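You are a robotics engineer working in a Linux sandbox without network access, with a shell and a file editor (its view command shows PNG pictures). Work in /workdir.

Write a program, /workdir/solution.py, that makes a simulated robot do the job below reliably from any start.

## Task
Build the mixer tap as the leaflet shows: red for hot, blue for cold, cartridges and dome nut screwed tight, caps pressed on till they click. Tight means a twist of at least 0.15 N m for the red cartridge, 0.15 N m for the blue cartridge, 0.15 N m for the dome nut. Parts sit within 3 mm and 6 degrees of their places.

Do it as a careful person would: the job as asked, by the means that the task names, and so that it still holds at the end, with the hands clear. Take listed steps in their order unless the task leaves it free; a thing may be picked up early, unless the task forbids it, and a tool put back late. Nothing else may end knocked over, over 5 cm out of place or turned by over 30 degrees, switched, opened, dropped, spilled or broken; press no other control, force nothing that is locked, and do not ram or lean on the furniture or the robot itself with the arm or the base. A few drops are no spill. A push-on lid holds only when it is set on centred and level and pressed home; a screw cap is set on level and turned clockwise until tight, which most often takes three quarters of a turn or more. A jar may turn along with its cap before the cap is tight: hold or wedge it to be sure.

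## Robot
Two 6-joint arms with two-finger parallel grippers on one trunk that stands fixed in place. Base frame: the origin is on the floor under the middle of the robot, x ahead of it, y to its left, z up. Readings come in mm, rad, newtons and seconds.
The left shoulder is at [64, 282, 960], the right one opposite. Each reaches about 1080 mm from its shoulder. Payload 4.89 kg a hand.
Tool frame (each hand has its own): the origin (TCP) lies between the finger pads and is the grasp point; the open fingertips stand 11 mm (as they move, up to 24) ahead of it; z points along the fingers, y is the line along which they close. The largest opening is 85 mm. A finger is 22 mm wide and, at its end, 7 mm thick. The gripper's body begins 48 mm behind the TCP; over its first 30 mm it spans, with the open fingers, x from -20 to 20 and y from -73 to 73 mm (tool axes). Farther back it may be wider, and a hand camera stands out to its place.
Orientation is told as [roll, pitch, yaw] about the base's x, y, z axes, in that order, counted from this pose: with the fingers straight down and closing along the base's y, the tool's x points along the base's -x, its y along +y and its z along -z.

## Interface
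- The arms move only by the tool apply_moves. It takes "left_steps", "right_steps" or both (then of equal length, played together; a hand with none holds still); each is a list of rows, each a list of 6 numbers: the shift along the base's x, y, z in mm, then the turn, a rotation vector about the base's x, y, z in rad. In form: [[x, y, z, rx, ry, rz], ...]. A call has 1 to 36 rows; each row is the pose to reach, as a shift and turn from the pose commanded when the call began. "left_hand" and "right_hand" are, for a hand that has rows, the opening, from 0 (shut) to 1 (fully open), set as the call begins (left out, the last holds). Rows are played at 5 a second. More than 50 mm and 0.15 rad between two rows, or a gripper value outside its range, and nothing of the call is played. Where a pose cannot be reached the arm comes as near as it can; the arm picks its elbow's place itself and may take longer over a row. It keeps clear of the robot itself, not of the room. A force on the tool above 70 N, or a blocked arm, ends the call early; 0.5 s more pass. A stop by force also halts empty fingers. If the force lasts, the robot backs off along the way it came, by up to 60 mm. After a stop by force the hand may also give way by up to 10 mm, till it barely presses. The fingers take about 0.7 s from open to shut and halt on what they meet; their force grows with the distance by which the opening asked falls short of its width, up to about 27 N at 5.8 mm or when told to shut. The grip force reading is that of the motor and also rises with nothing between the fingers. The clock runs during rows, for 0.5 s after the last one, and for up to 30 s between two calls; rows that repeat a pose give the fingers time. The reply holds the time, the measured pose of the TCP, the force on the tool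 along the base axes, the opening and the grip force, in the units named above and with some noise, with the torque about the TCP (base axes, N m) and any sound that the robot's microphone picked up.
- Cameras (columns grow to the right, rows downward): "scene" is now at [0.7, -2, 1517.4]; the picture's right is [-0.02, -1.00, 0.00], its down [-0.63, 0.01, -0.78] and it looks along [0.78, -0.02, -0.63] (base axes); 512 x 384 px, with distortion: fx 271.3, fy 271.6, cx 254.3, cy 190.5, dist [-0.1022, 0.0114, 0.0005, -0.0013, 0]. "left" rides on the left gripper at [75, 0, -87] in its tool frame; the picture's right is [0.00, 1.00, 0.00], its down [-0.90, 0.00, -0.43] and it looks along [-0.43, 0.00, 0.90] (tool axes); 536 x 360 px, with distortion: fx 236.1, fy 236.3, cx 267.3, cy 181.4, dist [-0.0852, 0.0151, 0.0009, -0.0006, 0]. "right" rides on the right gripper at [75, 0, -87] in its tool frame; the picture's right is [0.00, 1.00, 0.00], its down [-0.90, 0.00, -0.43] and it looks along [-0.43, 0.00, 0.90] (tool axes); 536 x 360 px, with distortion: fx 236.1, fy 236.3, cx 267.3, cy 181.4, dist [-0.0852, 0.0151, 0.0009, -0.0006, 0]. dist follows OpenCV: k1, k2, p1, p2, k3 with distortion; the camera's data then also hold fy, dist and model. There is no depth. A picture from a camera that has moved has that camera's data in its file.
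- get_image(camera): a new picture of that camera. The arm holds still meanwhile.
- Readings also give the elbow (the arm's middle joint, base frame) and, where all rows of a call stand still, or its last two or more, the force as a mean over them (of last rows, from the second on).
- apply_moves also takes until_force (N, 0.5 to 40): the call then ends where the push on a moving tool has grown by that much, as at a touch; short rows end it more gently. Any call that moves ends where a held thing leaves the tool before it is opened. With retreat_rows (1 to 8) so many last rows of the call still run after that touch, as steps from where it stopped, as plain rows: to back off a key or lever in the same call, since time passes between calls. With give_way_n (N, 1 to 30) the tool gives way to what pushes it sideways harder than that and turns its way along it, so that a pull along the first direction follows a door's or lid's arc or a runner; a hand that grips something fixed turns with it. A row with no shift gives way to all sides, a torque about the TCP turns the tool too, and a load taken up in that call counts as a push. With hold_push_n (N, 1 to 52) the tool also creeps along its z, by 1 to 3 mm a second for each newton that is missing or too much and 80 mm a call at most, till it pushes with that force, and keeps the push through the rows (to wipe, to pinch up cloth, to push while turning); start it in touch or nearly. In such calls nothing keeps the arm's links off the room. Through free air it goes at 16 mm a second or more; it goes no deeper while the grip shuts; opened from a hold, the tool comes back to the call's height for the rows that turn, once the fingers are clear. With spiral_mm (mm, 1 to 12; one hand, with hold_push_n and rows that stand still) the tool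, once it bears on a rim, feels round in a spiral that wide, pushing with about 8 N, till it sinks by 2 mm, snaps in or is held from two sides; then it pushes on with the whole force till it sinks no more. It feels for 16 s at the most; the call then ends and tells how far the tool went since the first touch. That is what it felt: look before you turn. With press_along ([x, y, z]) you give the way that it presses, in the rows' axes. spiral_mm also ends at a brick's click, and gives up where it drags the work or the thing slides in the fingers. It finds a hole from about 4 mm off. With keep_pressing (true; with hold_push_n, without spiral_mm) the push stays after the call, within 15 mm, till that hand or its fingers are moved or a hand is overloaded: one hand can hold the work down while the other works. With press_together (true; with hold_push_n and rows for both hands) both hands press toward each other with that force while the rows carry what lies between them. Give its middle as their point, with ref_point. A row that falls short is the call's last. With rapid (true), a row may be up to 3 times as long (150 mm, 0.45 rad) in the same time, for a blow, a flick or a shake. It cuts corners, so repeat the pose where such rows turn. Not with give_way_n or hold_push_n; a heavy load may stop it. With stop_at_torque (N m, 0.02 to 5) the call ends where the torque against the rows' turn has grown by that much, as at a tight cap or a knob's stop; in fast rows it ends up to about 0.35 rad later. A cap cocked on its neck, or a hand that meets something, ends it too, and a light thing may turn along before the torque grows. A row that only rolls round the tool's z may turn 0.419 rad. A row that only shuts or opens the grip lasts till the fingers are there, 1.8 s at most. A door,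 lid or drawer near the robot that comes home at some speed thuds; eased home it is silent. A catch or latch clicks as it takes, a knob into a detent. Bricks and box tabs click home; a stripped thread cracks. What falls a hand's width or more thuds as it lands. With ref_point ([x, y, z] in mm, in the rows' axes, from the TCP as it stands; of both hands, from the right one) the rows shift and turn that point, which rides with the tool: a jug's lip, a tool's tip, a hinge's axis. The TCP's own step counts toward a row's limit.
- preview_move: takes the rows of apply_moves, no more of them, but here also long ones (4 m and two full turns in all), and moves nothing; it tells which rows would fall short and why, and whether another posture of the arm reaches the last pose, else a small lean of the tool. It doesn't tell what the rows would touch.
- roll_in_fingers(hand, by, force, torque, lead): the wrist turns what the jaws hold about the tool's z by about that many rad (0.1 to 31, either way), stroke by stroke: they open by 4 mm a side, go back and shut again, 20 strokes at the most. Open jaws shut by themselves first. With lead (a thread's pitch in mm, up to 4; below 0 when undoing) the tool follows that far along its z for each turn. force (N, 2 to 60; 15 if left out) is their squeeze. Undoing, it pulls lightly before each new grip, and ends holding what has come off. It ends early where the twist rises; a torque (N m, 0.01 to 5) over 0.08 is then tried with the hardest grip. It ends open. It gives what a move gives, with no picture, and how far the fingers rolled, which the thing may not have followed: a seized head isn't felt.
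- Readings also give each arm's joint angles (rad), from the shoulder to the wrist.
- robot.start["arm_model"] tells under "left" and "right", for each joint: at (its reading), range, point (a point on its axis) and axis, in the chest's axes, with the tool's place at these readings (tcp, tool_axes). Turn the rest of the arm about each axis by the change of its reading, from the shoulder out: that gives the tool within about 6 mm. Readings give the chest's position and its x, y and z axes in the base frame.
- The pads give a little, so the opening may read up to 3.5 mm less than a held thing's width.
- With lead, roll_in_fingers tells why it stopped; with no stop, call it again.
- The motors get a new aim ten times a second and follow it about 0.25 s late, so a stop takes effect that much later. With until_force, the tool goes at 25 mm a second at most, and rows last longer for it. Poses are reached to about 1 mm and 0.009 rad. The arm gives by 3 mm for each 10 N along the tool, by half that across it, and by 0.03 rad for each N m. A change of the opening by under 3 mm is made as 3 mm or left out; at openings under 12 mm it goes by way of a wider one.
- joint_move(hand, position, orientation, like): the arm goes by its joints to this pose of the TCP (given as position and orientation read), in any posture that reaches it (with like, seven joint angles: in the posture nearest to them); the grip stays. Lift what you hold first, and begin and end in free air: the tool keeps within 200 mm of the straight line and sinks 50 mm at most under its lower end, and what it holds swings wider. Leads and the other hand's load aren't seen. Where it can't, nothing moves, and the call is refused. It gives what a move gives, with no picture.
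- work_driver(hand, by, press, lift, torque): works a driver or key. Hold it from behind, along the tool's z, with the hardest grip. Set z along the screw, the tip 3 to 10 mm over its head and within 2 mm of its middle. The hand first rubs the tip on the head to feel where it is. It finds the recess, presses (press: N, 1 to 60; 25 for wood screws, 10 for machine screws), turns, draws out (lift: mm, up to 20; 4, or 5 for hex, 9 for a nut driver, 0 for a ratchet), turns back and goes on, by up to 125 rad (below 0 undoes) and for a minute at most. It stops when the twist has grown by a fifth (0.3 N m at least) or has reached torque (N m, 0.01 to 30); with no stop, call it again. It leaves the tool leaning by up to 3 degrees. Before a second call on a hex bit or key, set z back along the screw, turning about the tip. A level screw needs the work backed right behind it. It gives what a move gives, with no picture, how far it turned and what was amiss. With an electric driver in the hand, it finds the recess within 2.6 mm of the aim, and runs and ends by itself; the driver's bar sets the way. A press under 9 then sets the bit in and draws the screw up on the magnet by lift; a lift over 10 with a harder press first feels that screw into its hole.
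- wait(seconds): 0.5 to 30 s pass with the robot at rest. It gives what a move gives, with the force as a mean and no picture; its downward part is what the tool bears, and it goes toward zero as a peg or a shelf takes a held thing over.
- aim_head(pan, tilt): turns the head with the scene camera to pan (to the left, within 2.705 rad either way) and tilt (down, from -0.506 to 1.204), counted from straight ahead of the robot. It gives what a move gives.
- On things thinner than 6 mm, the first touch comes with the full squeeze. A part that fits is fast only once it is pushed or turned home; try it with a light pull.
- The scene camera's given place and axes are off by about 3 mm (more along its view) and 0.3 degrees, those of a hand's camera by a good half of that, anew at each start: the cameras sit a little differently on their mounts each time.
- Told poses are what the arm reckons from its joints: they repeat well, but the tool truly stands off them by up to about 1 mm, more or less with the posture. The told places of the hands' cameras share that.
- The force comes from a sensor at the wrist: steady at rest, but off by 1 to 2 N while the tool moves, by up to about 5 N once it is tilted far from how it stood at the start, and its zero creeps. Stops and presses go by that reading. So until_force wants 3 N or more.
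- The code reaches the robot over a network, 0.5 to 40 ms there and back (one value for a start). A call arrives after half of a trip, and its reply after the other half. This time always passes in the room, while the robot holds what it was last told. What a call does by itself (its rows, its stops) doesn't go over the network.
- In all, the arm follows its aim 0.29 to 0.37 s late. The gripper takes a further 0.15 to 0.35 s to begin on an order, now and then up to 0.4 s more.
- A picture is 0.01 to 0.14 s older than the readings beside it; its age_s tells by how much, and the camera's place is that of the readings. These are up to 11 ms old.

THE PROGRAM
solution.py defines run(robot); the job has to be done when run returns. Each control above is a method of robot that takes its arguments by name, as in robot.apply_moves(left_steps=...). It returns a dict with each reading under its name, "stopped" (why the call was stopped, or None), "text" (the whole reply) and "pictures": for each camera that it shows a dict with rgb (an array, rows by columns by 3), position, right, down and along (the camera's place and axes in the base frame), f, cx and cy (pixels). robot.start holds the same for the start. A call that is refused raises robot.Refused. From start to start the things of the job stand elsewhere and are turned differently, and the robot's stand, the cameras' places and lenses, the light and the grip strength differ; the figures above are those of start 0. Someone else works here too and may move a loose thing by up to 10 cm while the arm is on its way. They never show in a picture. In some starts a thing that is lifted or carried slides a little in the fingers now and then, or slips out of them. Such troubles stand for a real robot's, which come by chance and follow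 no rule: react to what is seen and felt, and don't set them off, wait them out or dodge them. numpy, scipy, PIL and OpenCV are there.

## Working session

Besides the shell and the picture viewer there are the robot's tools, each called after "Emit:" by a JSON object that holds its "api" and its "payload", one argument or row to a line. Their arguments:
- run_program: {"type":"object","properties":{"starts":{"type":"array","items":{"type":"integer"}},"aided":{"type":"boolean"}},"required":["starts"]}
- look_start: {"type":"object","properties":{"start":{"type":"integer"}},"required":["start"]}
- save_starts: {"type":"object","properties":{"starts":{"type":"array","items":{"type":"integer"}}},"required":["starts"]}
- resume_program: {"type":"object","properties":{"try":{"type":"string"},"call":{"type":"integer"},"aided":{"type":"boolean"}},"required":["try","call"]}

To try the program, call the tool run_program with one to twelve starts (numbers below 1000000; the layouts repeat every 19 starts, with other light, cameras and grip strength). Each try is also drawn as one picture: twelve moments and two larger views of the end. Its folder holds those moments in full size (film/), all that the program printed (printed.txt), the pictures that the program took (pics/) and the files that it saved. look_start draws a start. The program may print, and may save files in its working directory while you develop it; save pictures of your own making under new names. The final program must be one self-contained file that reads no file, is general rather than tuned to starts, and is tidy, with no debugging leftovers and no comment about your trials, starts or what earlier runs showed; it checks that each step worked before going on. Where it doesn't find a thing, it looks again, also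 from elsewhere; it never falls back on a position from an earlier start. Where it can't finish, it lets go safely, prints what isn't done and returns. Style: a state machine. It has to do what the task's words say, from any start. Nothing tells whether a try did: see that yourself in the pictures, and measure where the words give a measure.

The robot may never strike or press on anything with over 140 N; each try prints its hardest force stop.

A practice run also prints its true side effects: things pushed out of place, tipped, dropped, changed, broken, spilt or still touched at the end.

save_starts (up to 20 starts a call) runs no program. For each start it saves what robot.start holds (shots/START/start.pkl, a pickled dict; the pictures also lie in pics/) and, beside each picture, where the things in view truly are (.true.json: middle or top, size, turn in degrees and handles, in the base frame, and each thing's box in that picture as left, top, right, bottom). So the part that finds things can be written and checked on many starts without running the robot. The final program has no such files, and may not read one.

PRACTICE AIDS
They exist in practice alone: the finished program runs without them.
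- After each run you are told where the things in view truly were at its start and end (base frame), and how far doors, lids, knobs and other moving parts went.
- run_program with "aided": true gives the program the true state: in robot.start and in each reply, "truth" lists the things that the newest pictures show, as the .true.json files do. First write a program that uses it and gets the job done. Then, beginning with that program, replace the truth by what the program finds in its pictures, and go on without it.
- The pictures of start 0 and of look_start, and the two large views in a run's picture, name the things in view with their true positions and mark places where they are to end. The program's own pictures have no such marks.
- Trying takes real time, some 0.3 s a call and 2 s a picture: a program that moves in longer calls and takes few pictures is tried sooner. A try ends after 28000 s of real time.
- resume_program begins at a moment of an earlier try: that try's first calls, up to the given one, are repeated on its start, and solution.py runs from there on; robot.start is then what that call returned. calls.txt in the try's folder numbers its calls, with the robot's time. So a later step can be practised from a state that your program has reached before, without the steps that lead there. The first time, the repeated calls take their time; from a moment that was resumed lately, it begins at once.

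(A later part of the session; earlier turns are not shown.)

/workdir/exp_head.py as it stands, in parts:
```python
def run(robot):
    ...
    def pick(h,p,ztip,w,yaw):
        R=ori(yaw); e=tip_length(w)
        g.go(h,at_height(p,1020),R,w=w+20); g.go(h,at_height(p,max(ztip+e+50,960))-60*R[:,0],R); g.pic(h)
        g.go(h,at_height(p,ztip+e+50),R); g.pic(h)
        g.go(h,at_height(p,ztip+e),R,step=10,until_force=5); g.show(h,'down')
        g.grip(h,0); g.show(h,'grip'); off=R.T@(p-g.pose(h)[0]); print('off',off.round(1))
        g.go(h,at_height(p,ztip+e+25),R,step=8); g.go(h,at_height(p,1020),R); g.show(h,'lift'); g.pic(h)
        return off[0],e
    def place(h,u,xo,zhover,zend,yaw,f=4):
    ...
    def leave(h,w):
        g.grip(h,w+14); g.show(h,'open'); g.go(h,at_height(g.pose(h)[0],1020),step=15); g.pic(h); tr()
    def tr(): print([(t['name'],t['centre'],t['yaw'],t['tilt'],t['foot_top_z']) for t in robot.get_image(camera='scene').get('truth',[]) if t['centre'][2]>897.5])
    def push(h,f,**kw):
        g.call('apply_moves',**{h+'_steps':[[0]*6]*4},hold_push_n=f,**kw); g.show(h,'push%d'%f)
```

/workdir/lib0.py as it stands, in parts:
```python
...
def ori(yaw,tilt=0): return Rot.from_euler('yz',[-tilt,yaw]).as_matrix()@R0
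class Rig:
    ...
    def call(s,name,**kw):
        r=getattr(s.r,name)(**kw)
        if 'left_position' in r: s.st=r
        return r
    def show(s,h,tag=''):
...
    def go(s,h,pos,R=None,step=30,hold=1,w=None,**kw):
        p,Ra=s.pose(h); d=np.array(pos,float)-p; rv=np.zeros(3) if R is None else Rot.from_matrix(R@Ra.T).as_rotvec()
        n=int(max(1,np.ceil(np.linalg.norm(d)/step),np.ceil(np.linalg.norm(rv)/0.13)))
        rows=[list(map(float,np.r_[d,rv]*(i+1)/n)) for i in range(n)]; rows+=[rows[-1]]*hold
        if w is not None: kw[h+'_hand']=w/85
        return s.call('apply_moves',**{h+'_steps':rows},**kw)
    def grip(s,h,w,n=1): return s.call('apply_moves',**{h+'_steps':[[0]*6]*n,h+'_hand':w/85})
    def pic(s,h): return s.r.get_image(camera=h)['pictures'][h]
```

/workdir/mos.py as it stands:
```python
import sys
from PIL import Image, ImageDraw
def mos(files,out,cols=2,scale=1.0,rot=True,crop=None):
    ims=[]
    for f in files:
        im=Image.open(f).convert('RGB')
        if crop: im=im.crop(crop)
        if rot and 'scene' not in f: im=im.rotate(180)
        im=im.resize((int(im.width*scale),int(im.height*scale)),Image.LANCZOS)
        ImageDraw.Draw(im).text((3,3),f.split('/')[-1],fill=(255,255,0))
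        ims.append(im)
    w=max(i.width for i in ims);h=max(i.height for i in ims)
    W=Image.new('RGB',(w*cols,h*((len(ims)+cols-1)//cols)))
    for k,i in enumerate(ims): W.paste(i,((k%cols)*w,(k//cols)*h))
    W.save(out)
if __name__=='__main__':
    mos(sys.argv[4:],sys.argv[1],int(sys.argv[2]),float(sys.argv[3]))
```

```bash
cd /workdir; tail -1 runs/009_start8/calls.txt; cat lib0.py core.py tr8.py exp_head.py > solution.py; cat >> solution.py <<'E'
    h='right'
    xo,e=pick(h,T['glide ring'][0],871,35,1.2); place(h,0,xo,967+e-1,903+e-1,1.4); leave(h,35)
    xo,e=pick(h,np.array([736.8,-340,880]),875,35,math.radians(89)); place(h,0,xo,968+11+e,905+11+e,math.radians(-91.8)); push(h,8); leave(h,35)
    xo,e=pick(h,T['glide ring'][1],871,35,1.2); place(h,0,xo,967+e-1,940+e-1,1.4); leave(h,35)
    xo,e=pick(h,T['dome nut'][0],868,32,1.2); place(h,0,xo,967+4+e,945+4+e,1.57); g.pic(h); tr()
    for k in range(8):
        g.call('roll_in_fingers',hand=h,by=3.14,force=30,torque=0.3,lead=1.25); g.show(h,'roll'); tr()
        if g.st['stopped']: break
    leave(h,35)
    g.go(h,[640,-100,1000],ori(1.0,0.6)); g.pic(h)
E
sed -i "s/if t\['centre'\]\[2\]>897.5/if t['centre'][2]>900 and t['name'] in ('glide ring','swivel spout','dome nut')/" solution.py
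```

```text
210 390.6 s get_image
```

Emit:
{"api": "resume_program", "payload": {
  "try": "runs/009_start8",
  "call": 210,
  "aided": true
}}

```text
start 8: the program ran to its end; ended at 652 s after 104 calls; force stops 0; side effects: none; picture: runs/010_start8/film.png
truly, at the start (base frame, mm): mixer body middle [657.0, 3.0, 912.0], turned -2.0 degrees; rubber seal middle [619.0, -169.0, 868.0], turned 179.0 degrees; chrome cover middle [632.0, 351.0, 878.0], turned -179.0 degrees; tap handle middle [722.0, 353.0, 875.0], turned -179.0 degrees; glide ring middle [679.0, -175.0, 874.0], turned 179.0 degrees; rubber seal middle [618.0, -224.0, 868.0], turned 179.0 degrees; chrome cover middle [635.0, 191.0, 878.0], turned -179.0 degrees; tap handle middle [725.0, 193.0, 875.0], turned -179.0 degrees; glide ring middle [678.0, -245.0, 874.0], turned 179.0 degrees; swivel spout middle [738.0, -274.0, 899.0], turned 179.0 degrees; red cartridge middle [723.0, 273.0, 897.0], turned -179.0 degrees; red handle cap middle [617.0, -339.0, 870.0], turned 179.0 degrees; blue cartridge middle [633.0, 271.0, 897.0], turned -179.0 degrees; blue handle cap middle [618.0, -284.0, 870.0], turned 179.0 degrees; dome nut middle [678.0, -315.0, 875.0], turned 179.0 degrees; green tray middle [678.0, 272.0, 866.0], turned -89.0 degrees
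truly, at the end (base frame, mm): mixer body middle [657.0, 2.0, 912.0], turned -2.0 degrees; chrome cover middle [583.0, 39.0, 924.0], turned -179.0 degrees; tap handle middle [583.0, 40.0, 949.0], turned 179.0 degrees; glide ring middle [658.0, 38.0, 909.0], turned -174.0 degrees; chrome cover middle [635.0, 191.0, 878.0], turned -179.0 degrees; tap handle middle [725.0, 193.0, 875.0], turned -179.0 degrees; glide ring middle [658.0, 38.0, 950.0], turned -169.0 degrees; swivel spout middle [656.0, -29.0, 944.0], turned -2.0 degrees; red cartridge middle [583.0, 40.0, 936.0], turned -27.0 degrees; red handle cap middle [583.0, 40.0, 967.0], turned 179.0 degrees; blue cartridge middle [633.0, 271.0, 897.0], turned -179.0 degrees; blue handle cap middle [618.0, -284.0, 870.0], turned 179.0 degrees; dome nut middle [658.0, 37.0, 967.0], turned -164.0 degrees; teal tray middle [683.0, -255.0, 881.0], turned -91.0 degrees; green tray middle [678.0, 272.0, 866.0], turned -89.0 degrees; mixer tap leaflet middle [905.0, 30.0, 993.0], turned -90.0 degrees
truly, parts that move: top drawer slides from 0 (shut) to 515 (open) mm: -0 at the start, -0 to -0 on the way, -0 at the end; kitchen scale tare button slides from 0 (shut) to 2 (open) mm: -0 at the start, -0 to -0 on the way, -0 at the end
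.0, 2, [906.0, 982.0]), ('dome nut', [658.0, 37.0, 971.0], 19.0, 0, [960.0, 982.0])]
roll 573.4 [657.8, 38.6, 987.5] [-0.002, -0.002, -1.567] F [-0.2, 0.0, 0.2] T [0.03, -0.03, -0.01] w 48.3 0.1  ['fingers rolled: 3.142', 'strokes: 2']
[('glide ring', [658.0, 38.0, 909.0], -174.0, 1, [906.0, 912.0]), ('glide ring', [658.0, 38.0, 950.0], -170.0, 2, [947.0, 953.0]), ('swivel spout', [656.0, -29.0, 944.0], -2.0, 2, [906.0, 982.0]), ('dome nut', [658.0, 37.0, 970.0], -162.0, 0, [959.0, 981.0])]
roll 591.3 [658.0, 36.5, 987.5] [-0.007, -0.004, -1.569] F [-0.4, 0.8, -0.1] T [-0.11, -0.06, 0.0] w 48.3 0.1  ['fingers rolled: 3.142', 'strokes: 2']
[('glide ring', [658.0, 38.0, 909.0], -174.0, 1, [906.0, 912.0]), ('glide ring', [658.0, 38.0, 950.0], -169.0, 2, [947.0, 953.0]), ('swivel spout', [656.0, -29.0, 944.0], -2.0, 2, [906.0, 982.0]), ('dome nut', [658.0, 37.0, 969.0], 18.0, 0, [958.0, 980.0])]
roll 608.9 [657.1, 38.3, 986.8] [-0.009, 0.0, -1.571] F [-0.4, -0.5, 0.1] T [0.08, -0.04, -0.01] w 48.3 0.0  ['fingers rolled: 3.142', 'strokes: 2']
[('glide ring', [658.0, 38.0, 909.0], -174.0, 1, [906.0, 912.0]), ('glide ring', [658.0, 38.0, 950.0], -169.0, 2, [947.0, 953.0]), ('swivel spout', [656.0, -29.0, 944.0], -2.0, 2, [906.0, 982.0]), ('dome nut', [658.0, 37.0, 968.0], -163.0, 0, [957.0, 979.0])]
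roll 627.1 [658.1, 36.8, 986.4] [-0.012, 0.0, -1.565] F [-0.8, 0.4, 0.0] T [-0.05, -0.11, -0.01] w 48.3 0.1  ['fingers rolled: 3.142', 'strokes: 2']
[('glide ring', [658.0, 38.0, 909.0], -174.0, 1, [906.0, 912.0]), ('glide ring', [658.0, 38.0, 950.0], -169.0, 2, [947.0, 953.0]), ('swivel spout', [656.0, -29.0, 944.0], -2.0, 2, [906.0, 982.0]), ('dome nut', [658.0, 37.0, 968.0], 17.0, 0, [957.0, 979.0])]
roll 644.7 [658.1, 37.9, 985.8] [-0.01, 0.004, -1.568] F [-0.3, 0.3, 0.2] T [-0.04, -0.05, 0.0] w 48.3 0.0  ['fingers rolled: 3.142', 'strokes: 2']
[('glide ring', [658.0, 38.0, 909.0], -174.0, 1, [906.0, 912.0]), ('glide ring', [658.0, 38.0, 950.0], -169.0, 2, [947.0, 953.0]), ('swivel spout', [656.0, -29.0, 944.0], -2.0, 2, [906.0, 982.0]), ('dome nut', [658.0, 37.0, 967.0], -164.0, 0, [956.0, 978.0])]
open 645.6 [658.1, 37.9, 985.8] [-0.01, 0.004, -1.568] F [-0.2, 0.6, 0.4] T [-0.08, -0.03, 0.0] w 48.3 0.0  []
[('glide ring', [658.0, 38.0, 909.0], -174.0, 1, [906.0, 912.0]), ('glide ring', [658.0, 38.0, 950.0], -169.0, 2, [947.0, 953.0]), ('swivel spout', [656.0, -29.0, 944.0], -2.0, 2, [906.0, 982.0]), ('dome nut', [658.0, 37.0, 967.0], -164.0, 0, [956.0, 978.0])]
```

```bash
cd /workdir; cut -c1-330 runs/010_start8/printed.txt | grep -v '^\[\]' | grep -v '^down\|^off\|^body' | head -32; P=runs/010_start8/pics; F=($(ls $P/*right.png)); echo ${#F[@]}
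```

```text
grip 401.0 [679.8, -175.2, 893.6] [-0.002, 0.0, 1.206] F [0.0, 0.9, 0.2] T [-0.13, 0.01, 0.0] w 34.3 35.5  []
lift 404.4 [678.8, -174.8, 1019.2] [0.005, 0.004, 1.197] F [-0.3, 0.7, 0.1] T [-0.08, -0.06, -0.03] w 34.3 36.2  []
err [0.49 0.29]
insert 416.9 [658.6, 37.9, 971.4] [0.0, -0.002, 1.4] F [-0.2, 1.1, -0.2] T [-0.27, 0.01, 0.0] w 34.3 35.7 stopped in row 13 (right hand): the force on the tool change []
err [ 0.39 -0.11]
open 418.1 [658.6, 37.9, 971.4] [0.0, -0.002, 1.4] F [-0.1, 1.3, -0.1] T [-0.16, 0.0, 0.0] w 49.1 0.0  []
[('glide ring', [658.0, 38.0, 908.0], -174.0, 0, [906.0, 911.0])]
grip 430.9 [736.6, -340.3, 898.3] [0.003, 0.003, 1.55] F [0.5, 0.5, 1.0] T [-0.11, 0.0, 0.02] w 34.8 35.8  []
lift 434.3 [736.7, -340.4, 1020.3] [0.003, -0.005, 1.55] F [-0.7, 0.2, -2.3] T [-0.12, -0.12, -0.01] w 34.8 36.1  []
err [-0.01  0.14]
insert 450.1 [658.0, 37.8, 953.6] [0.0, -0.004, -1.611] F [-0.3, -0.1, -2.5] T [-0.03, -0.06, -0.01] w 34.8 36.4 stopped in row 30 (right hand): the force on the tool change []
err [-0.21 -0.56]
push8 451.6 [658.1, 38.1, 945.1] [0.003, -0.005, -1.611] F [-2.3, -1.7, 7.5] T [-0.03, -0.05, 0.01] w 34.8 35.6  []
open 453.7 [658.2, 38.0, 945.4] [0.0, -0.003, -1.611] F [-0.1, 0.0, 0.5] T [0.02, 0.0, 0.02] w 49.7 0.1  []
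[('glide ring', [658.0, 38.0, 909.0], -174.0, 1, [906.0, 911.0]), ('swivel spout', [656.0, -29.0, 944.0], -2.0, 2, [906.0, 982.0])]
grip 468.4 [677.9, -245.2, 894.0] [0.0, 0.002, 1.202] F [-0.3, 0.2, 0.3] T [-0.03, -0.05, 0.01] w 34.3 35.7  []
lift 471.8 [677.5, -245.8, 1020.3] [0.003, -0.005, 1.202] F [-0.4, 0.8, -0.7] T [-0.1, -0.05, -0.02] w 34.3 36.0  []
err [ 0.16 -0.35]
insert 482.7 [657.7, 37.5, 969.7] [0.0, -0.002, 1.4] F [-0.1, 0.8, 1.5] T [-0.11, -0.04, -0.01] w 34.3 35.6 stopped in row 17 (right hand): the force on the tool change []
err [-0.14 -0.15]
open 484.0 [657.7, 37.5, 969.7] [0.002, -0.002, 1.4] F [-0.3, 1.2, 0.7] T [-0.16, -0.04, 0.0] w 49.1 0.1  []
[('glide ring', [658.0, 38.0, 950.0], -170.0, 2, [947.0, 953.0]), ('swivel spout', [656.0, -29.0, 944.0], -2.0, 2, [906.0, 982.0])]
grip 497.2 [677.8, -315.1, 891.2] [0.0, 0.0, 1.206] F [-0.4, 1.0, 0.7] T [-0.11, -0.04, 0.02] w 32.4 35.8  []
lift 500.6 [678.6, -315.0, 1019.8] [0.0, 0.0, 1.197] F [-0.2, 0.4, -1.1] T [-0.04, -0.04, -0.02] w 32.4 35.9  []
err [-0.44 -0.29]
insert 510.0 [658.1, 37.2, 989.1] [-0.002, -0.003, 1.566] F [0.3, 0.4, 0.1] T [-0.08, -0.05, 0.0] w 32.4 35.9 stopped in row 7 (right hand): the force on the tool changed []
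err [ 0.06 -0.69]
[('glide ring', [658.0, 38.0, 909.0], -174.0, 1, [906.0, 912.0]), ('glide ring', [658.0, 38.0, 950.0], -170.0, 2, [947.0, 953.0]), ('swivel spout', [655.0, -29.0, 944.0], -2.0, 2, [906.0, 982.0]), ('dome nut', [658.0, 37.0, 973.0], -161.0, 0, [962.0, 984.0])]
roll 518.7 [658.0, 37.4, 988.4] [0.0, -0.002, -1.571] F [-0.3, 0.5, 0.3] T [-0.06, -0.03, -0.01] w 48.9 0.0  ['fingers rolled: 3.142', 'strokes: 2']
[('glide ring', [658.0, 38.0, 909.0], -174.0, 1, [906.0, 912.0]), ('glide ring', [658.0, 38.0, 950.0], -170.0, 2, [947.0, 953.0]), ('swivel spout', [656.0, -29.0, 944.0], -2.0, 2, [906.0, 982.0]), ('dome nut', [658.0, 37.0, 972.0], 19.0, 0, [961.0, 983.0])]
roll 536.6 [657.8, 38.1, 988.3] [-0.004, -0.002, -1.572] F [-0.3, -0.3, -0.2] T [0.07, -0.02, -0.01] w 48.3 0.0  ['fingers rolled: 3.142', 'strokes: 2']
[('glide ring', [658.0, 38.0, 909.0], -174.0, 1, [906.0, 912.0]), ('glide ring', [658.0, 38.0, 950.0], -170.0, 2, [947.0, 953.0]), ('swivel spout', [656.0, -29.0, 944.0], -2.0, 2, [906.0, 982.0]), ('dome nut', [658.0, 37.0, 971.0], -161.0, 0, [960.0, 982.0])]
26
```

```bash
cd /workdir; tail -12 runs/010_start8/calls.txt | head -6; cat lib0.py core.py tr8.py exp_head.py > solution.py; cat >> solution.py <<'E'
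    h='right'; p=np.array([658,37.6,983.]); 
    for j in range(5):
        g.go(h,p-[0,0,j*1.1],ori(1.5)); g.go(h,p-[0,0,j*1.1],ori(3.0)); g.grip(h,0); g.show(h,'shut')
        for k in range(5):
            g.call('apply_moves',right_steps=[[0,0,-.024*i,0,0,-0.1*i] for i in range(1,11)],stop_at_torque=0.12); g.show(h,'t')
            if g.st['stopped']: break
        if g.st['stopped']: break
        g.grip(h,44); tr()
    for k in range(12):
        g.call('apply_moves',right_steps=[[0,0,0,0,0,-0.05]]*3); print(g.st['right_orientation'][2],g.st['right_wrist_torque'][2],g.st['right_ft_force'],g.st['right_grip_width'],g.st['stopped'],g.st.get('heard'))
        if g.st['right_wrist_torque'][2]>.45: break
    leave(h,35)
    g.go(h,[640,-100,1020],ori(1.0,0.6)); g.pic(h)
E
sed -i "s/if t\['centre'\]\[2\]>897.5/if t['centre'][2]>900 and t['name'] in ('swivel spout','dome nut')/" solution.py
python3 - <<'E'
import glob
from mos import mos
a=sorted(glob.glob('runs/009_start8/pics/*left.png')); b=sorted(glob.glob('runs/009_start8/pics/*right.png')); c=sorted(glob.glob('runs/010_start8/pics/*right.png'))
print([x[-13:] for x in a],[x[-13:] for x in b])
mos([a[i] for i in (2,3,5,8,9,11)]+[b[i] for i in (1,2,4)]+[c[i] for i in (1,2,4,7,8,10,19,20,22)],'/tmp/a.png',6,1.5,crop=(160,100,376,340))
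E
```

```text
303 608.9 s roll_in_fingers
304 608.9 s get_image
305 627.1 s roll_in_fingers
306 627.1 s get_image
307 644.7 s roll_in_fingers
308 644.7 s get_image
['/168_left.png', '/172_left.png', '/174_left.png', '/180_left.png', '/182_left.png', '/185_left.png', '/190_left.png', '/194_left.png', '/196_left.png', '/201_left.png', '/204_left.png', '/210_left.png', '/216_left.png'] ['221_right.png', '223_right.png', '228_right.png', '231_right.png', '234_right.png', '236_right.png', '244_right.png']
```

View /tmp/a.png

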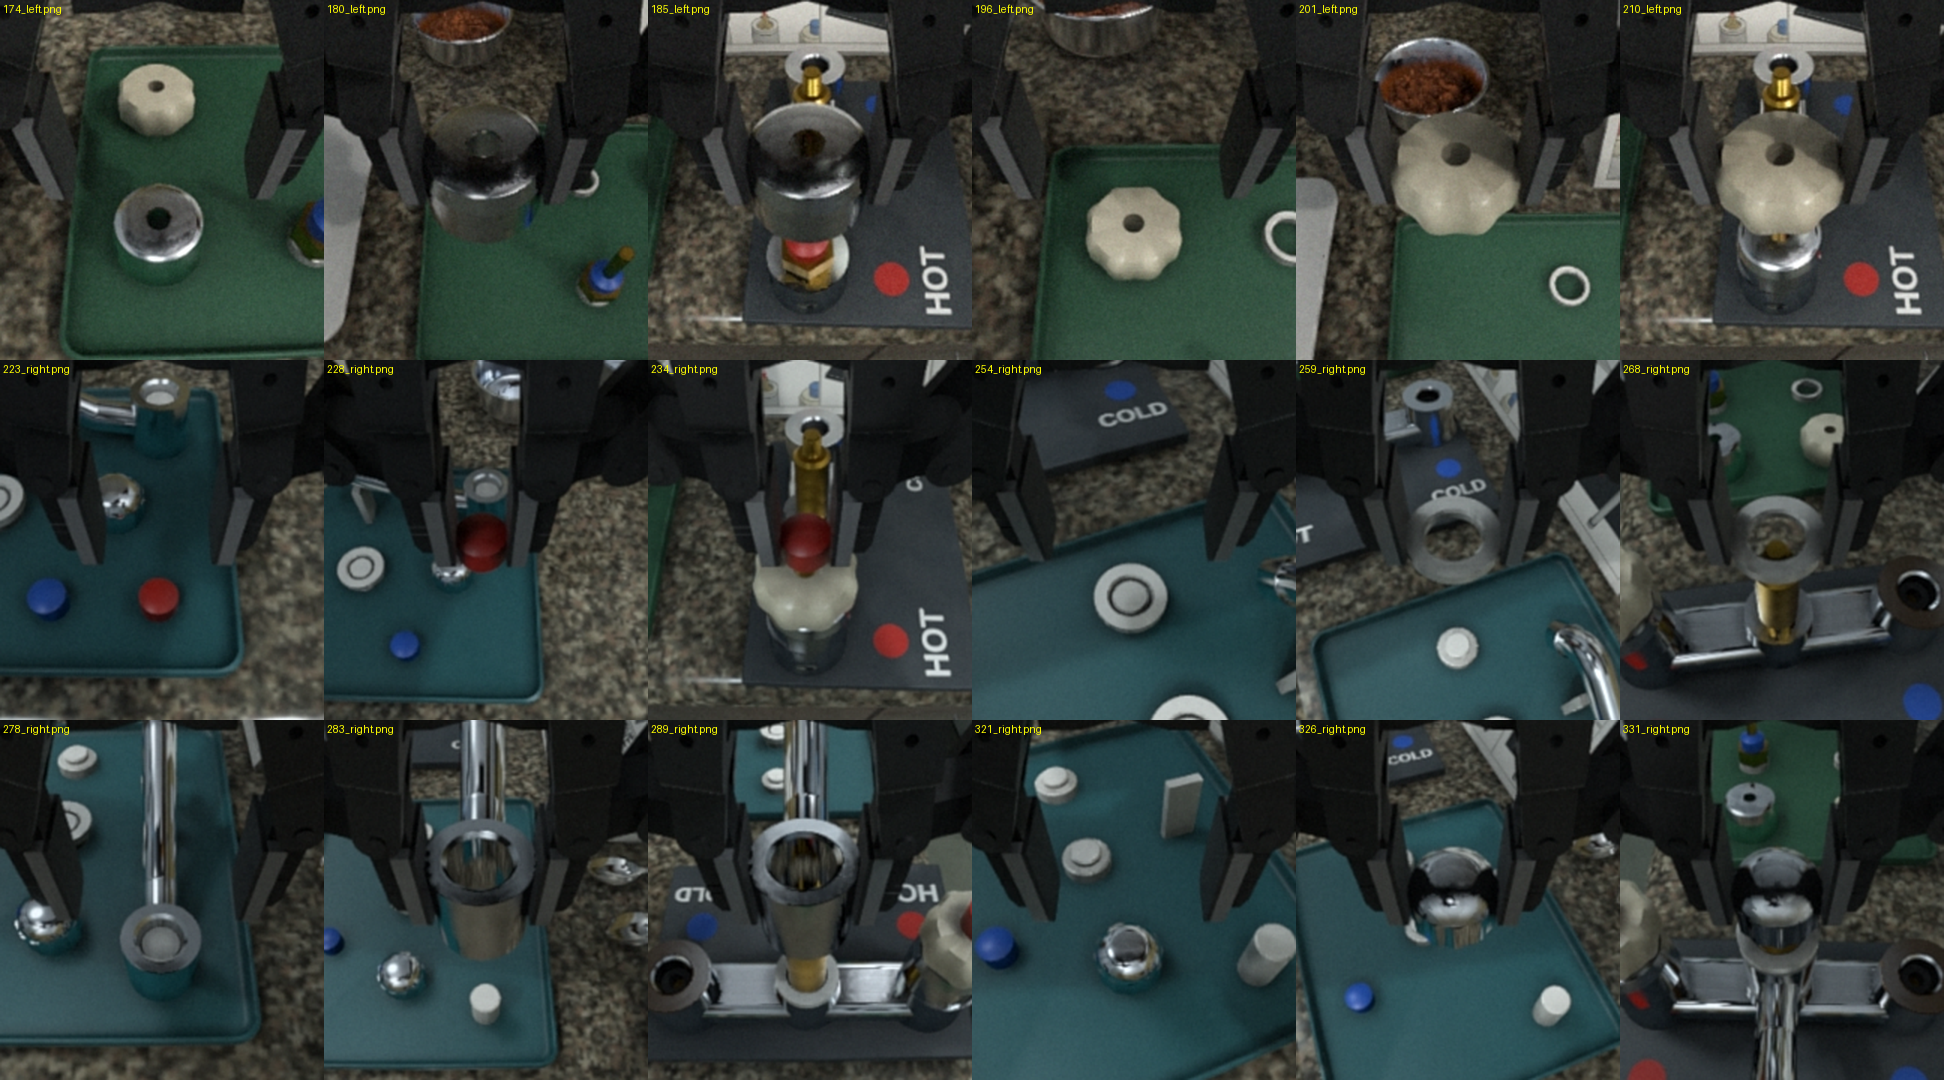

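Emit:
{"api": "resume_program", "payload": {
  "try": "runs/010_start8",
  "call": 308,
  "aided": true
}}

```text
start 8: the program ran to its end; ended at 732 s after 68 calls; force stops 0; side effects: none; picture: runs/011_start8/film.png
truly, at the start (base frame, mm): mixer body middle [657.0, 3.0, 912.0], turned -2.0 degrees; rubber seal middle [619.0, -169.0, 868.0], turned 179.0 degrees; chrome cover middle [632.0, 351.0, 878.0], turned -179.0 degrees; tap handle middle [722.0, 353.0, 875.0], turned -179.0 degrees; glide ring middle [679.0, -175.0, 874.0], turned 179.0 degrees; rubber seal middle [618.0, -224.0, 868.0], turned 179.0 degrees; chrome cover middle [635.0, 191.0, 878.0], turned -179.0 degrees; tap handle middle [725.0, 193.0, 875.0], turned -179.0 degrees; glide ring middle [678.0, -245.0, 874.0], turned 179.0 degrees; swivel spout middle [738.0, -274.0, 899.0], turned 179.0 degrees; red cartridge middle [723.0, 273.0, 897.0], turned -179.0 degrees; red handle cap middle [617.0, -339.0, 870.0], turned 179.0 degrees; blue cartridge middle [633.0, 271.0, 897.0], turned -179.0 degrees; blue handle cap middle [618.0, -284.0, 870.0], turned 179.0 degrees; dome nut middle [678.0, -315.0, 875.0], turned 179.0 degrees; green tray middle [678.0, 272.0, 866.0], turned -89.0 degrees
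truly, at the end (base frame, mm): mixer body middle [665.0, -9.0, 912.0], turned -6.0 degrees; chrome cover middle [595.0, 33.0, 924.0], turned 177.0 degrees; tap handle middle [595.0, 33.0, 949.0], turned 177.0 degrees; glide ring middle [669.0, 26.0, 909.0], turned -177.0 degrees; rubber seal middle [743.0, 19.0, 898.0], turned 174.0 degrees; chrome cover middle [635.0, 191.0, 878.0], turned -179.0 degrees; tap handle middle [725.0, 193.0, 875.0], turned -179.0 degrees; glide ring middle [668.0, 26.0, 950.0], turned -172.0 degrees; swivel spout middle [662.0, -41.0, 944.0], turned -5.0 degrees; red handle cap middle [594.0, 33.0, 967.0], turned 175.0 degrees; blue cartridge middle [633.0, 271.0, 897.0], turned -179.0 degrees; blue handle cap middle [618.0, -284.0, 870.0], turned 179.0 degrees; dome nut middle [669.0, 26.0, 966.0], turned -77.0 degrees; kitchen scale tare button middle [614.0, 475.0, 879.0], slid to -0.0 (shut 0.0, open 2.0); mixer tap leaflet middle [905.0, 30.0, 993.0], turned -90.0 degrees; green tray middle [678.0, 272.0, 866.0], turned -89.0 degrees
truly, parts that move: kitchen scale tare button slides from 0 (shut) to 2 (open) mm: -0 at the start, -0 to -0 on the way, -0 at the end
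); short by 1.0 mm and 0.105 rad)']
[('swivel spout', [656.0, -29.0, 944.0], -2.0, 2, [906.0, 982.0]), ('dome nut', [658.0, 37.0, 966.0], -92.0, 0, [955.0, 977.0])]
shut 705.7 [656.9, 35.2, 982.9] [-0.07, 0.007, -2.614] F [-1.4, 2.2, 0.5] T [0.05, -0.02, -0.02] w 33.2 35.4  []
t 706.6 [656.9, 35.2, 982.9] [-0.07, 0.007, -2.614] F [-3.3, 6.0, 0.0] T [-0.01, -0.05, -0.03] w 33.2 36.0  ['right hand out of reach, approached as far as the arm can: row 1 (row 1: joint 6 at its end (1 is at the shoulder); short by 1.0 mm and 0.105 rad)']
t 707.5 [656.9, 35.1, 982.9] [-0.072, 0.009, -2.614] F [-6.3, 9.5, 0.3] T [-0.41, -0.18, -0.01] w 33.2 35.9  ['right hand out of reach, approached as far as the arm can: row 1 (row 1: joint 6 at its end (1 is at the shoulder); short by 1.0 mm and 0.105 rad)']
t 708.4 [656.9, 35.0, 982.8] [-0.075, 0.011, -2.613] F [-5.5, 12.0, 0.3] T [-0.33, -0.16, 0.01] w 33.2 36.0  ['right hand out of reach, approached as far as the arm can: row 1 (row 1: joint 6 at its end (1 is at the shoulder); short by 1.0 mm and 0.105 rad)']
t 709.3 [657.0, 34.9, 982.7] [-0.08, 0.009, -2.618] F [-4.9, 14.5, -0.2] T [-0.25, -0.19, 0.04] w 33.2 35.4  ['right hand out of reach, approached as far as the arm can: row 1 (row 1: joint 6 at its end (1 is at the shoulder); short by 1.0 mm and 0.105 rad)']
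t 710.2 [657.0, 34.9, 982.7] [-0.084, 0.007, -2.616] F [-7.9, 16.4, -0.3] T [-0.18, -0.16, 0.03] w 33.2 36.1  ['right hand out of reach, approached as far as the arm can: row 1 (row 1: joint 6 at its end (1 is at the shoulder); short by 1.0 mm and 0.105 rad)']
[('swivel spout', [656.0, -29.0, 944.0], -2.0, 2, [906.0, 982.0]), ('dome nut', [658.0, 37.0, 966.0], -93.0, 0, [955.0, 977.0])]
-2.616 -0.02 [-0.7, 1.0, -0.2] 44.3 None None
-2.625 -0.02 [-0.7, 0.8, 0.0] 44.3 None None
-2.634 0.0 [-3.9, 4.7, -0.6] 45.1 None None
-2.641 -0.04 [-3.1, 7.6, -1.4] 45.1 None None
-2.644 -0.02 [-6.0, 13.8, -3.3] 45.9 None None
-2.648 0.04 [-9.1, 18.2, -2.9] 46.7 None None
-2.648 0.12 [-12.2, 16.7, -1.1] 46.7 None None
-2.658 0.11 [-12.7, 16.5, -2.1] 46.7 None None
-2.658 0.15 [-11.5, 16.7, -2.6] 46.7 None None
-2.67 0.06 [-8.6, 17.1, -2.5] 46.7 None None
-2.677 0.16 [-9.7, 17.4, 0.2] 46.7 None None
-2.677 0.16 [-9.4, 18.1, -3.1] 46.7 None None
open 729.6 [665.5, 13.4, 982.4] [-0.189, 0.016, -2.674] F [-0.1, 0.8, -1.0] T [-0.09, 0.0, -0.01] w 49.7 0.0  []
[('swivel spout', [662.0, -41.0, 944.0], -5.0, 2, [906.0, 982.0]), ('dome nut', [669.0, 26.0, 966.0], -77.0, 0, [955.0, 977.0])]
```

```bash
cd /workdir; cut -c1-200 runs/011_start8/printed.txt | grep -v '^\[\]' | head -24
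```

```text
shut 655.2 [657.8, 37.6, 982.9] [0.002, -0.001, 3.002] F [-0.6, -1.2, 0.4] T [0.06, -0.07, -0.02] w 32.7 36.4  []
t 657.9 [657.9, 37.7, 982.7] [0.002, -0.002, 2.0] F [-0.4, 1.2, -0.7] T [-0.14, -0.09, 0.04] w 32.7 35.7  []
t 660.6 [658.1, 37.7, 982.4] [0.0, -0.004, 0.996] F [-0.4, -0.2, -0.2] T [0.03, -0.1, 0.01] w 32.7 35.7  []
t 663.3 [658.2, 37.3, 982.2] [0.0, -0.003, 0.0] F [-0.5, 0.2, -0.3] T [-0.04, -0.09, 0.02] w 32.7 35.7  []
t 666.0 [658.1, 37.1, 981.9] [0.002, -0.003, -0.999] F [-0.5, 0.0, 0.1] T [-0.02, -0.08, 0.01] w 32.7 35.7  []
t 668.7 [657.9, 37.1, 981.7] [0.002, -0.003, -1.995] F [-0.7, 0.2, 0.1] T [-0.03, -0.08, 0.03] w 32.7 36.2  []
[('swivel spout', [656.0, -29.0, 944.0], -2.0, 2, [906.0, 982.0]), ('dome nut', [658.0, 37.0, 966.0], -91.0, 0, [955.0, 977.0])]
shut 674.8 [657.5, 36.8, 982.7] [-0.016, 0.0, -2.593] F [-6.0, 7.5, 1.5] T [0.12, -0.06, -0.03] w 32.7 35.8  []
t 675.7 [657.5, 36.8, 982.7] [-0.018, 0.0, -2.593] F [-5.7, 10.4, 0.9] T [0.08, -0.05, -0.04] w 32.7 35.7  ['right hand out of reach, approached as far as the arm can: row 1 (row 1: joint 6 at its end
t 676.6 [657.5, 36.7, 982.7] [-0.017, 0.0, -2.597] F [-8.7, 13.0, 1.6] T [-0.15, -0.16, 0.02] w 32.7 36.5  ['right hand out of reach, approached as far as the arm can: row 1 (row 1: joint 6 at its end
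t 677.5 [657.5, 36.7, 982.7] [-0.019, 0.002, -2.597] F [-8.1, 15.7, 1.5] T [-0.11, -0.1, 0.01] w 32.7 35.9  ['right hand out of reach, approached as far as the arm can: row 1 (row 1: joint 6 at its en
t 678.4 [657.5, 36.6, 982.6] [-0.025, 0.002, -2.6] F [-8.2, 17.9, 1.4] T [-0.04, -0.11, 0.03] w 32.7 35.6  ['right hand out of reach, approached as far as the arm can: row 1 (row 1: joint 6 at its end
t 679.3 [657.6, 36.5, 982.5] [-0.033, 0.002, -2.602] F [-10.5, 19.4, 1.4] T [0.0, -0.03, 0.04] w 33.2 36.5  ['right hand out of reach, approached as far as the arm can: row 1 (row 1: joint 6 at its en
[('swivel spout', [656.0, -29.0, 944.0], -2.0, 2, [906.0, 982.0]), ('dome nut', [658.0, 37.0, 966.0], -91.0, 0, [955.0, 977.0])]
shut 684.7 [657.2, 36.3, 982.5] [-0.033, 0.004, -2.602] F [-1.6, 3.1, -0.3] T [-0.04, -0.03, -0.01] w 33.2 36.1  []
t 685.6 [657.2, 36.3, 982.5] [-0.035, 0.003, -2.602] F [-3.1, 6.1, -0.7] T [-0.06, -0.1, -0.01] w 33.2 35.6  ['right hand out of reach, approached as far as the arm can: row 1 (row 1: joint 6 at its e
t 686.5 [657.3, 36.2, 982.5] [-0.036, 0.002, -2.6] F [-5.9, 9.7, -0.5] T [-0.27, -0.13, 0.03] w 33.2 35.4  ['right hand out of reach, approached as far as the arm can: row 1 (row 1: joint 6 at its end
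t 687.4 [657.3, 36.2, 982.4] [-0.04, 0.005, -2.606] F [-5.2, 10.7, -0.3] T [-0.27, -0.04, 0.04] w 33.2 36.0  ['right hand out of reach, approached as far as the arm can: row 1 (row 1: joint 6 at its e
t 688.3 [657.3, 36.1, 982.4] [-0.042, 0.007, -2.606] F [-5.0, 13.9, -0.4] T [-0.29, -0.06, 0.01] w 33.2 35.1  ['right hand out of reach, approached as far as the arm can: row 1 (row 1: joint 6 at its 
t 689.2 [657.4, 35.9, 982.2] [-0.052, 0.005, -2.609] F [-7.4, 15.8, 0.0] T [-0.23, -0.07, 0.04] w 33.2 35.7  ['right hand out of reach, approached as far as the arm can: row 1 (row 1: joint 6 at its e
[('swivel spout', [656.0, -29.0, 944.0], -2.0, 2, [906.0, 982.0]), ('dome nut', [658.0, 37.0, 966.0], -92.0, 0, [955.0, 977.0])]
shut 695.1 [657.3, 35.9, 982.8] [-0.053, 0.005, -2.608] F [-3.1, 3.2, 0.0] T [-0.11, -0.07, -0.03] w 33.2 35.0  []
t 696.0 [657.3, 35.9, 982.8] [-0.053, 0.005, -2.608] F [-2.2, 5.7, -0.1] T [-0.08, 0.04, -0.03] w 33.2 35.3  ['right hand out of reach, approached as far as the arm can: row 1 (row 1: joint 6 at its e
t 696.9 [657.3, 35.8, 982.8] [-0.054, 0.005, -2.608] F [-5.5, 8.1, 0.3] T [-0.28, -0.08, -0.03] w 33.2 35.6  ['right hand out of reach, approached as far as the arm can: row 1 (row 1: joint 6 at its e
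```

```bash
cd /workdir; ls; ls runs; cat core.py; cat lib0.py
```

```text
ba.py
ba2.py
core.py
exp_head.py
geo.py
lib0.py
mos.py
pics
reach.py
rect.py
runs
shots
solution.py
start0
sum.py
tr8.py
002_start0
003_start1
004_start8
005_start8
006_start8
007_start8
008_start8
009_start8
010_start8
011_start8
import math
import cv2
import numpy as np
from scipy import ndimage
from scipy.optimize import least_squares
from scipy.spatial.transform import Rotation

UP = np.array([0.0, 0.0, 1.0])
TOOL_DOWN = np.diag([-1.0, 1.0, -1.0])
CAMERA_AT = np.array([75.0, 0.0, -87.0])
DOT_Z = 872.4
DOT_SPAN = 150.0
DOT_TO_AXIS = 53.1
SHOULDER = {"left": np.array([60.0, 420.0, 960.0]), "right": np.array([60.0, -420.0, 960.0])}

def wrap(a):
    return (a + math.pi) % (2 * math.pi) - math.pi

def heading(a):
    return np.array([math.cos(a), math.sin(a), 0.0])

def at_height(p, z):
    return np.array([p[0], p[1], z], float)

def tool_axes(yaw, tilt=0.0):
    c, s, ct, st = math.cos(yaw), math.sin(yaw), math.cos(tilt), math.sin(tilt)
    return np.array([[-c * ct, -s, c * st], [-s * ct, c, s * st], [-st, 0.0, -ct]])

def yaw_tilt(R):
    return math.atan2(-R[0, 1], R[1, 1]), math.atan2(-R[2, 0], -R[2, 2])

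def tip_length(width):
    return math.sqrt(57.15 ** 2 - (width / 2 - 4.9) ** 2) - 33.0

def arm_state(hand, tcp, R):
    """Spare reach (mm) and wrist roll (rad) of an arm at a pose."""
    wrist = tcp - 242.0 * R[:, 2] - SHOULDER[hand]
    side = 134.0 if hand == "left" else -134.0
    out = heading(math.atan2(wrist[1], wrist[0]) + math.asin(side / max(math.hypot(*wrist[:2]), 140.0)))
    across = np.array([-out[1], out[0], 0.0])
    link = np.cross(R[:, 2], across)
    link /= np.linalg.norm(link)
    end = wrist - 100.0 * link
    roll = math.atan2(link @ -R[:, 1], link @ -R[:, 0])
    return 816.5 - math.hypot(end @ out, end[2]), roll

class View:
    def __init__(self, picture, mount=None):
        self.picture = picture
        self.rgb = np.asarray(picture["rgb"], np.float32)
        self.eye = np.array(picture["position"], float)
        self.axes = np.array([picture["right"], picture["down"], picture["along"]], float).T
        if mount is not None:
            self.eye = self.eye + self.axes @ mount[:3]
            self.axes = self.axes @ Rotation.from_rotvec(mount[3:] * 1e-3).as_matrix()
    def project(self, points):
        q = (np.asarray(points, float) - self.eye) @ self.axes
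        depth = np.maximum(q[..., 2], 1.0)
        x, y = np.clip(q[..., 0] / depth, -1.9, 1.9), np.clip(q[..., 1] / depth, -1.9, 1.9)
        c = self.picture
        k1, k2, p1, p2, k3 = c["dist"]
        r2 = x * x + y * y
        g = 1 + r2 * (k1 + r2 * (k2 + r2 * k3))
        return np.stack([c["f"] * (x * g + 2 * p1 * x * y + p2 * (r2 + 2 * x * x)) + c["cx"],
                         c["fy"] * (y * g + p1 * (r2 + 2 * y * y) + 2 * p2 * x * y) + c["cy"]], -1)
    def patch(self, centre, half, step):
        a = np.arange(-half, half + step / 2, step)
        grid = np.stack([*np.meshgrid(a, a, indexing="ij"), np.zeros((len(a), len(a)))], -1) + centre
        uv = self.project(grid).astype(np.float32)
        return grid, cv2.remap(self.rgb, uv[..., 0], uv[..., 1], cv2.INTER_LINEAR, borderValue=(np.nan,)*4)

def dot_pixel(view, guess, colour):
    centre = at_height(guess, DOT_Z)
    for _ in range(3):
        grid, rgb = view.patch(centre, 16, 0.25)
        if np.isnan(rgb).any():
            return None
        tint = rgb[..., 0] - rgb[..., 1] if colour == "red" else rgb[..., 2] - rgb[..., 0]
        low, high = np.percentile(tint, [30, 90])
        if high - low < 15:
            return None
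        weight = np.clip((tint - low) / (high - low) * 2.5 - 0.75, 0, 1)
        labels, _ = ndimage.label(weight > 0)
        weight *= labels == np.argmax(np.bincount(labels.ravel())[1:]) + 1
        centre = (grid * weight[..., None]).sum((0, 1)) / weight.sum()
    size = 2 * math.sqrt(weight.sum() / 16 / math.pi)
    return view.project(centre) if abs(size - 22) < 1.0 else None

def body_point(body, along, back, z):
    return at_height(body[:2], z) + along * heading(body[2]) + back * heading(body[2] + math.pi / 2)

def body_dots(body):
    return np.array([body_point(body, s * DOT_SPAN / 2, -DOT_TO_AXIS, DOT_Z) for s in (-1, 1)])
import numpy as np, json, cv2
from scipy.spatial.transform import Rotation as Rot
R0=np.diag([-1.,1,-1])
def ori(yaw,tilt=0): return Rot.from_euler('yz',[-tilt,yaw]).as_matrix()@R0
class Rig:
    def __init__(s,robot): s.r=robot; s.st=robot.start
    def pose(s,h): return np.array(s.st[h+'_position'],float),Rot.from_euler('xyz',s.st[h+'_orientation']).as_matrix()@R0
    def call(s,name,**kw):
        r=getattr(s.r,name)(**kw)
        if 'left_position' in r: s.st=r
        return r
    def show(s,h,tag=''):
        r=s.st; extra=[l for l in r['text'].split('\n') if not l.startswith(('stopped','left_','right_','t:','chest','head','left joints','right joints'))]
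        print(tag,r['t'],r[h+'_position'],r[h+'_orientation'],'F',r[h+'_ft_force'],'T',r[h+'_wrist_torque'],'w',r[h+'_grip_width'],r[h+'_grip_force'],(r['stopped'] or '')[:60],extra)
    def go(s,h,pos,R=None,step=30,hold=1,w=None,**kw):
        p,Ra=s.pose(h); d=np.array(pos,float)-p; rv=np.zeros(3) if R is None else Rot.from_matrix(R@Ra.T).as_rotvec()
        n=int(max(1,np.ceil(np.linalg.norm(d)/step),np.ceil(np.linalg.norm(rv)/0.13)))
        rows=[list(map(float,np.r_[d,rv]*(i+1)/n)) for i in range(n)]; rows+=[rows[-1]]*hold
        if w is not None: kw[h+'_hand']=w/85
        return s.call('apply_moves',**{h+'_steps':rows},**kw)
    def grip(s,h,w,n=1): return s.call('apply_moves',**{h+'_steps':[[0]*6]*n,h+'_hand':w/85})
    def pic(s,h): return s.r.get_image(camera=h)['pictures'][h]
```

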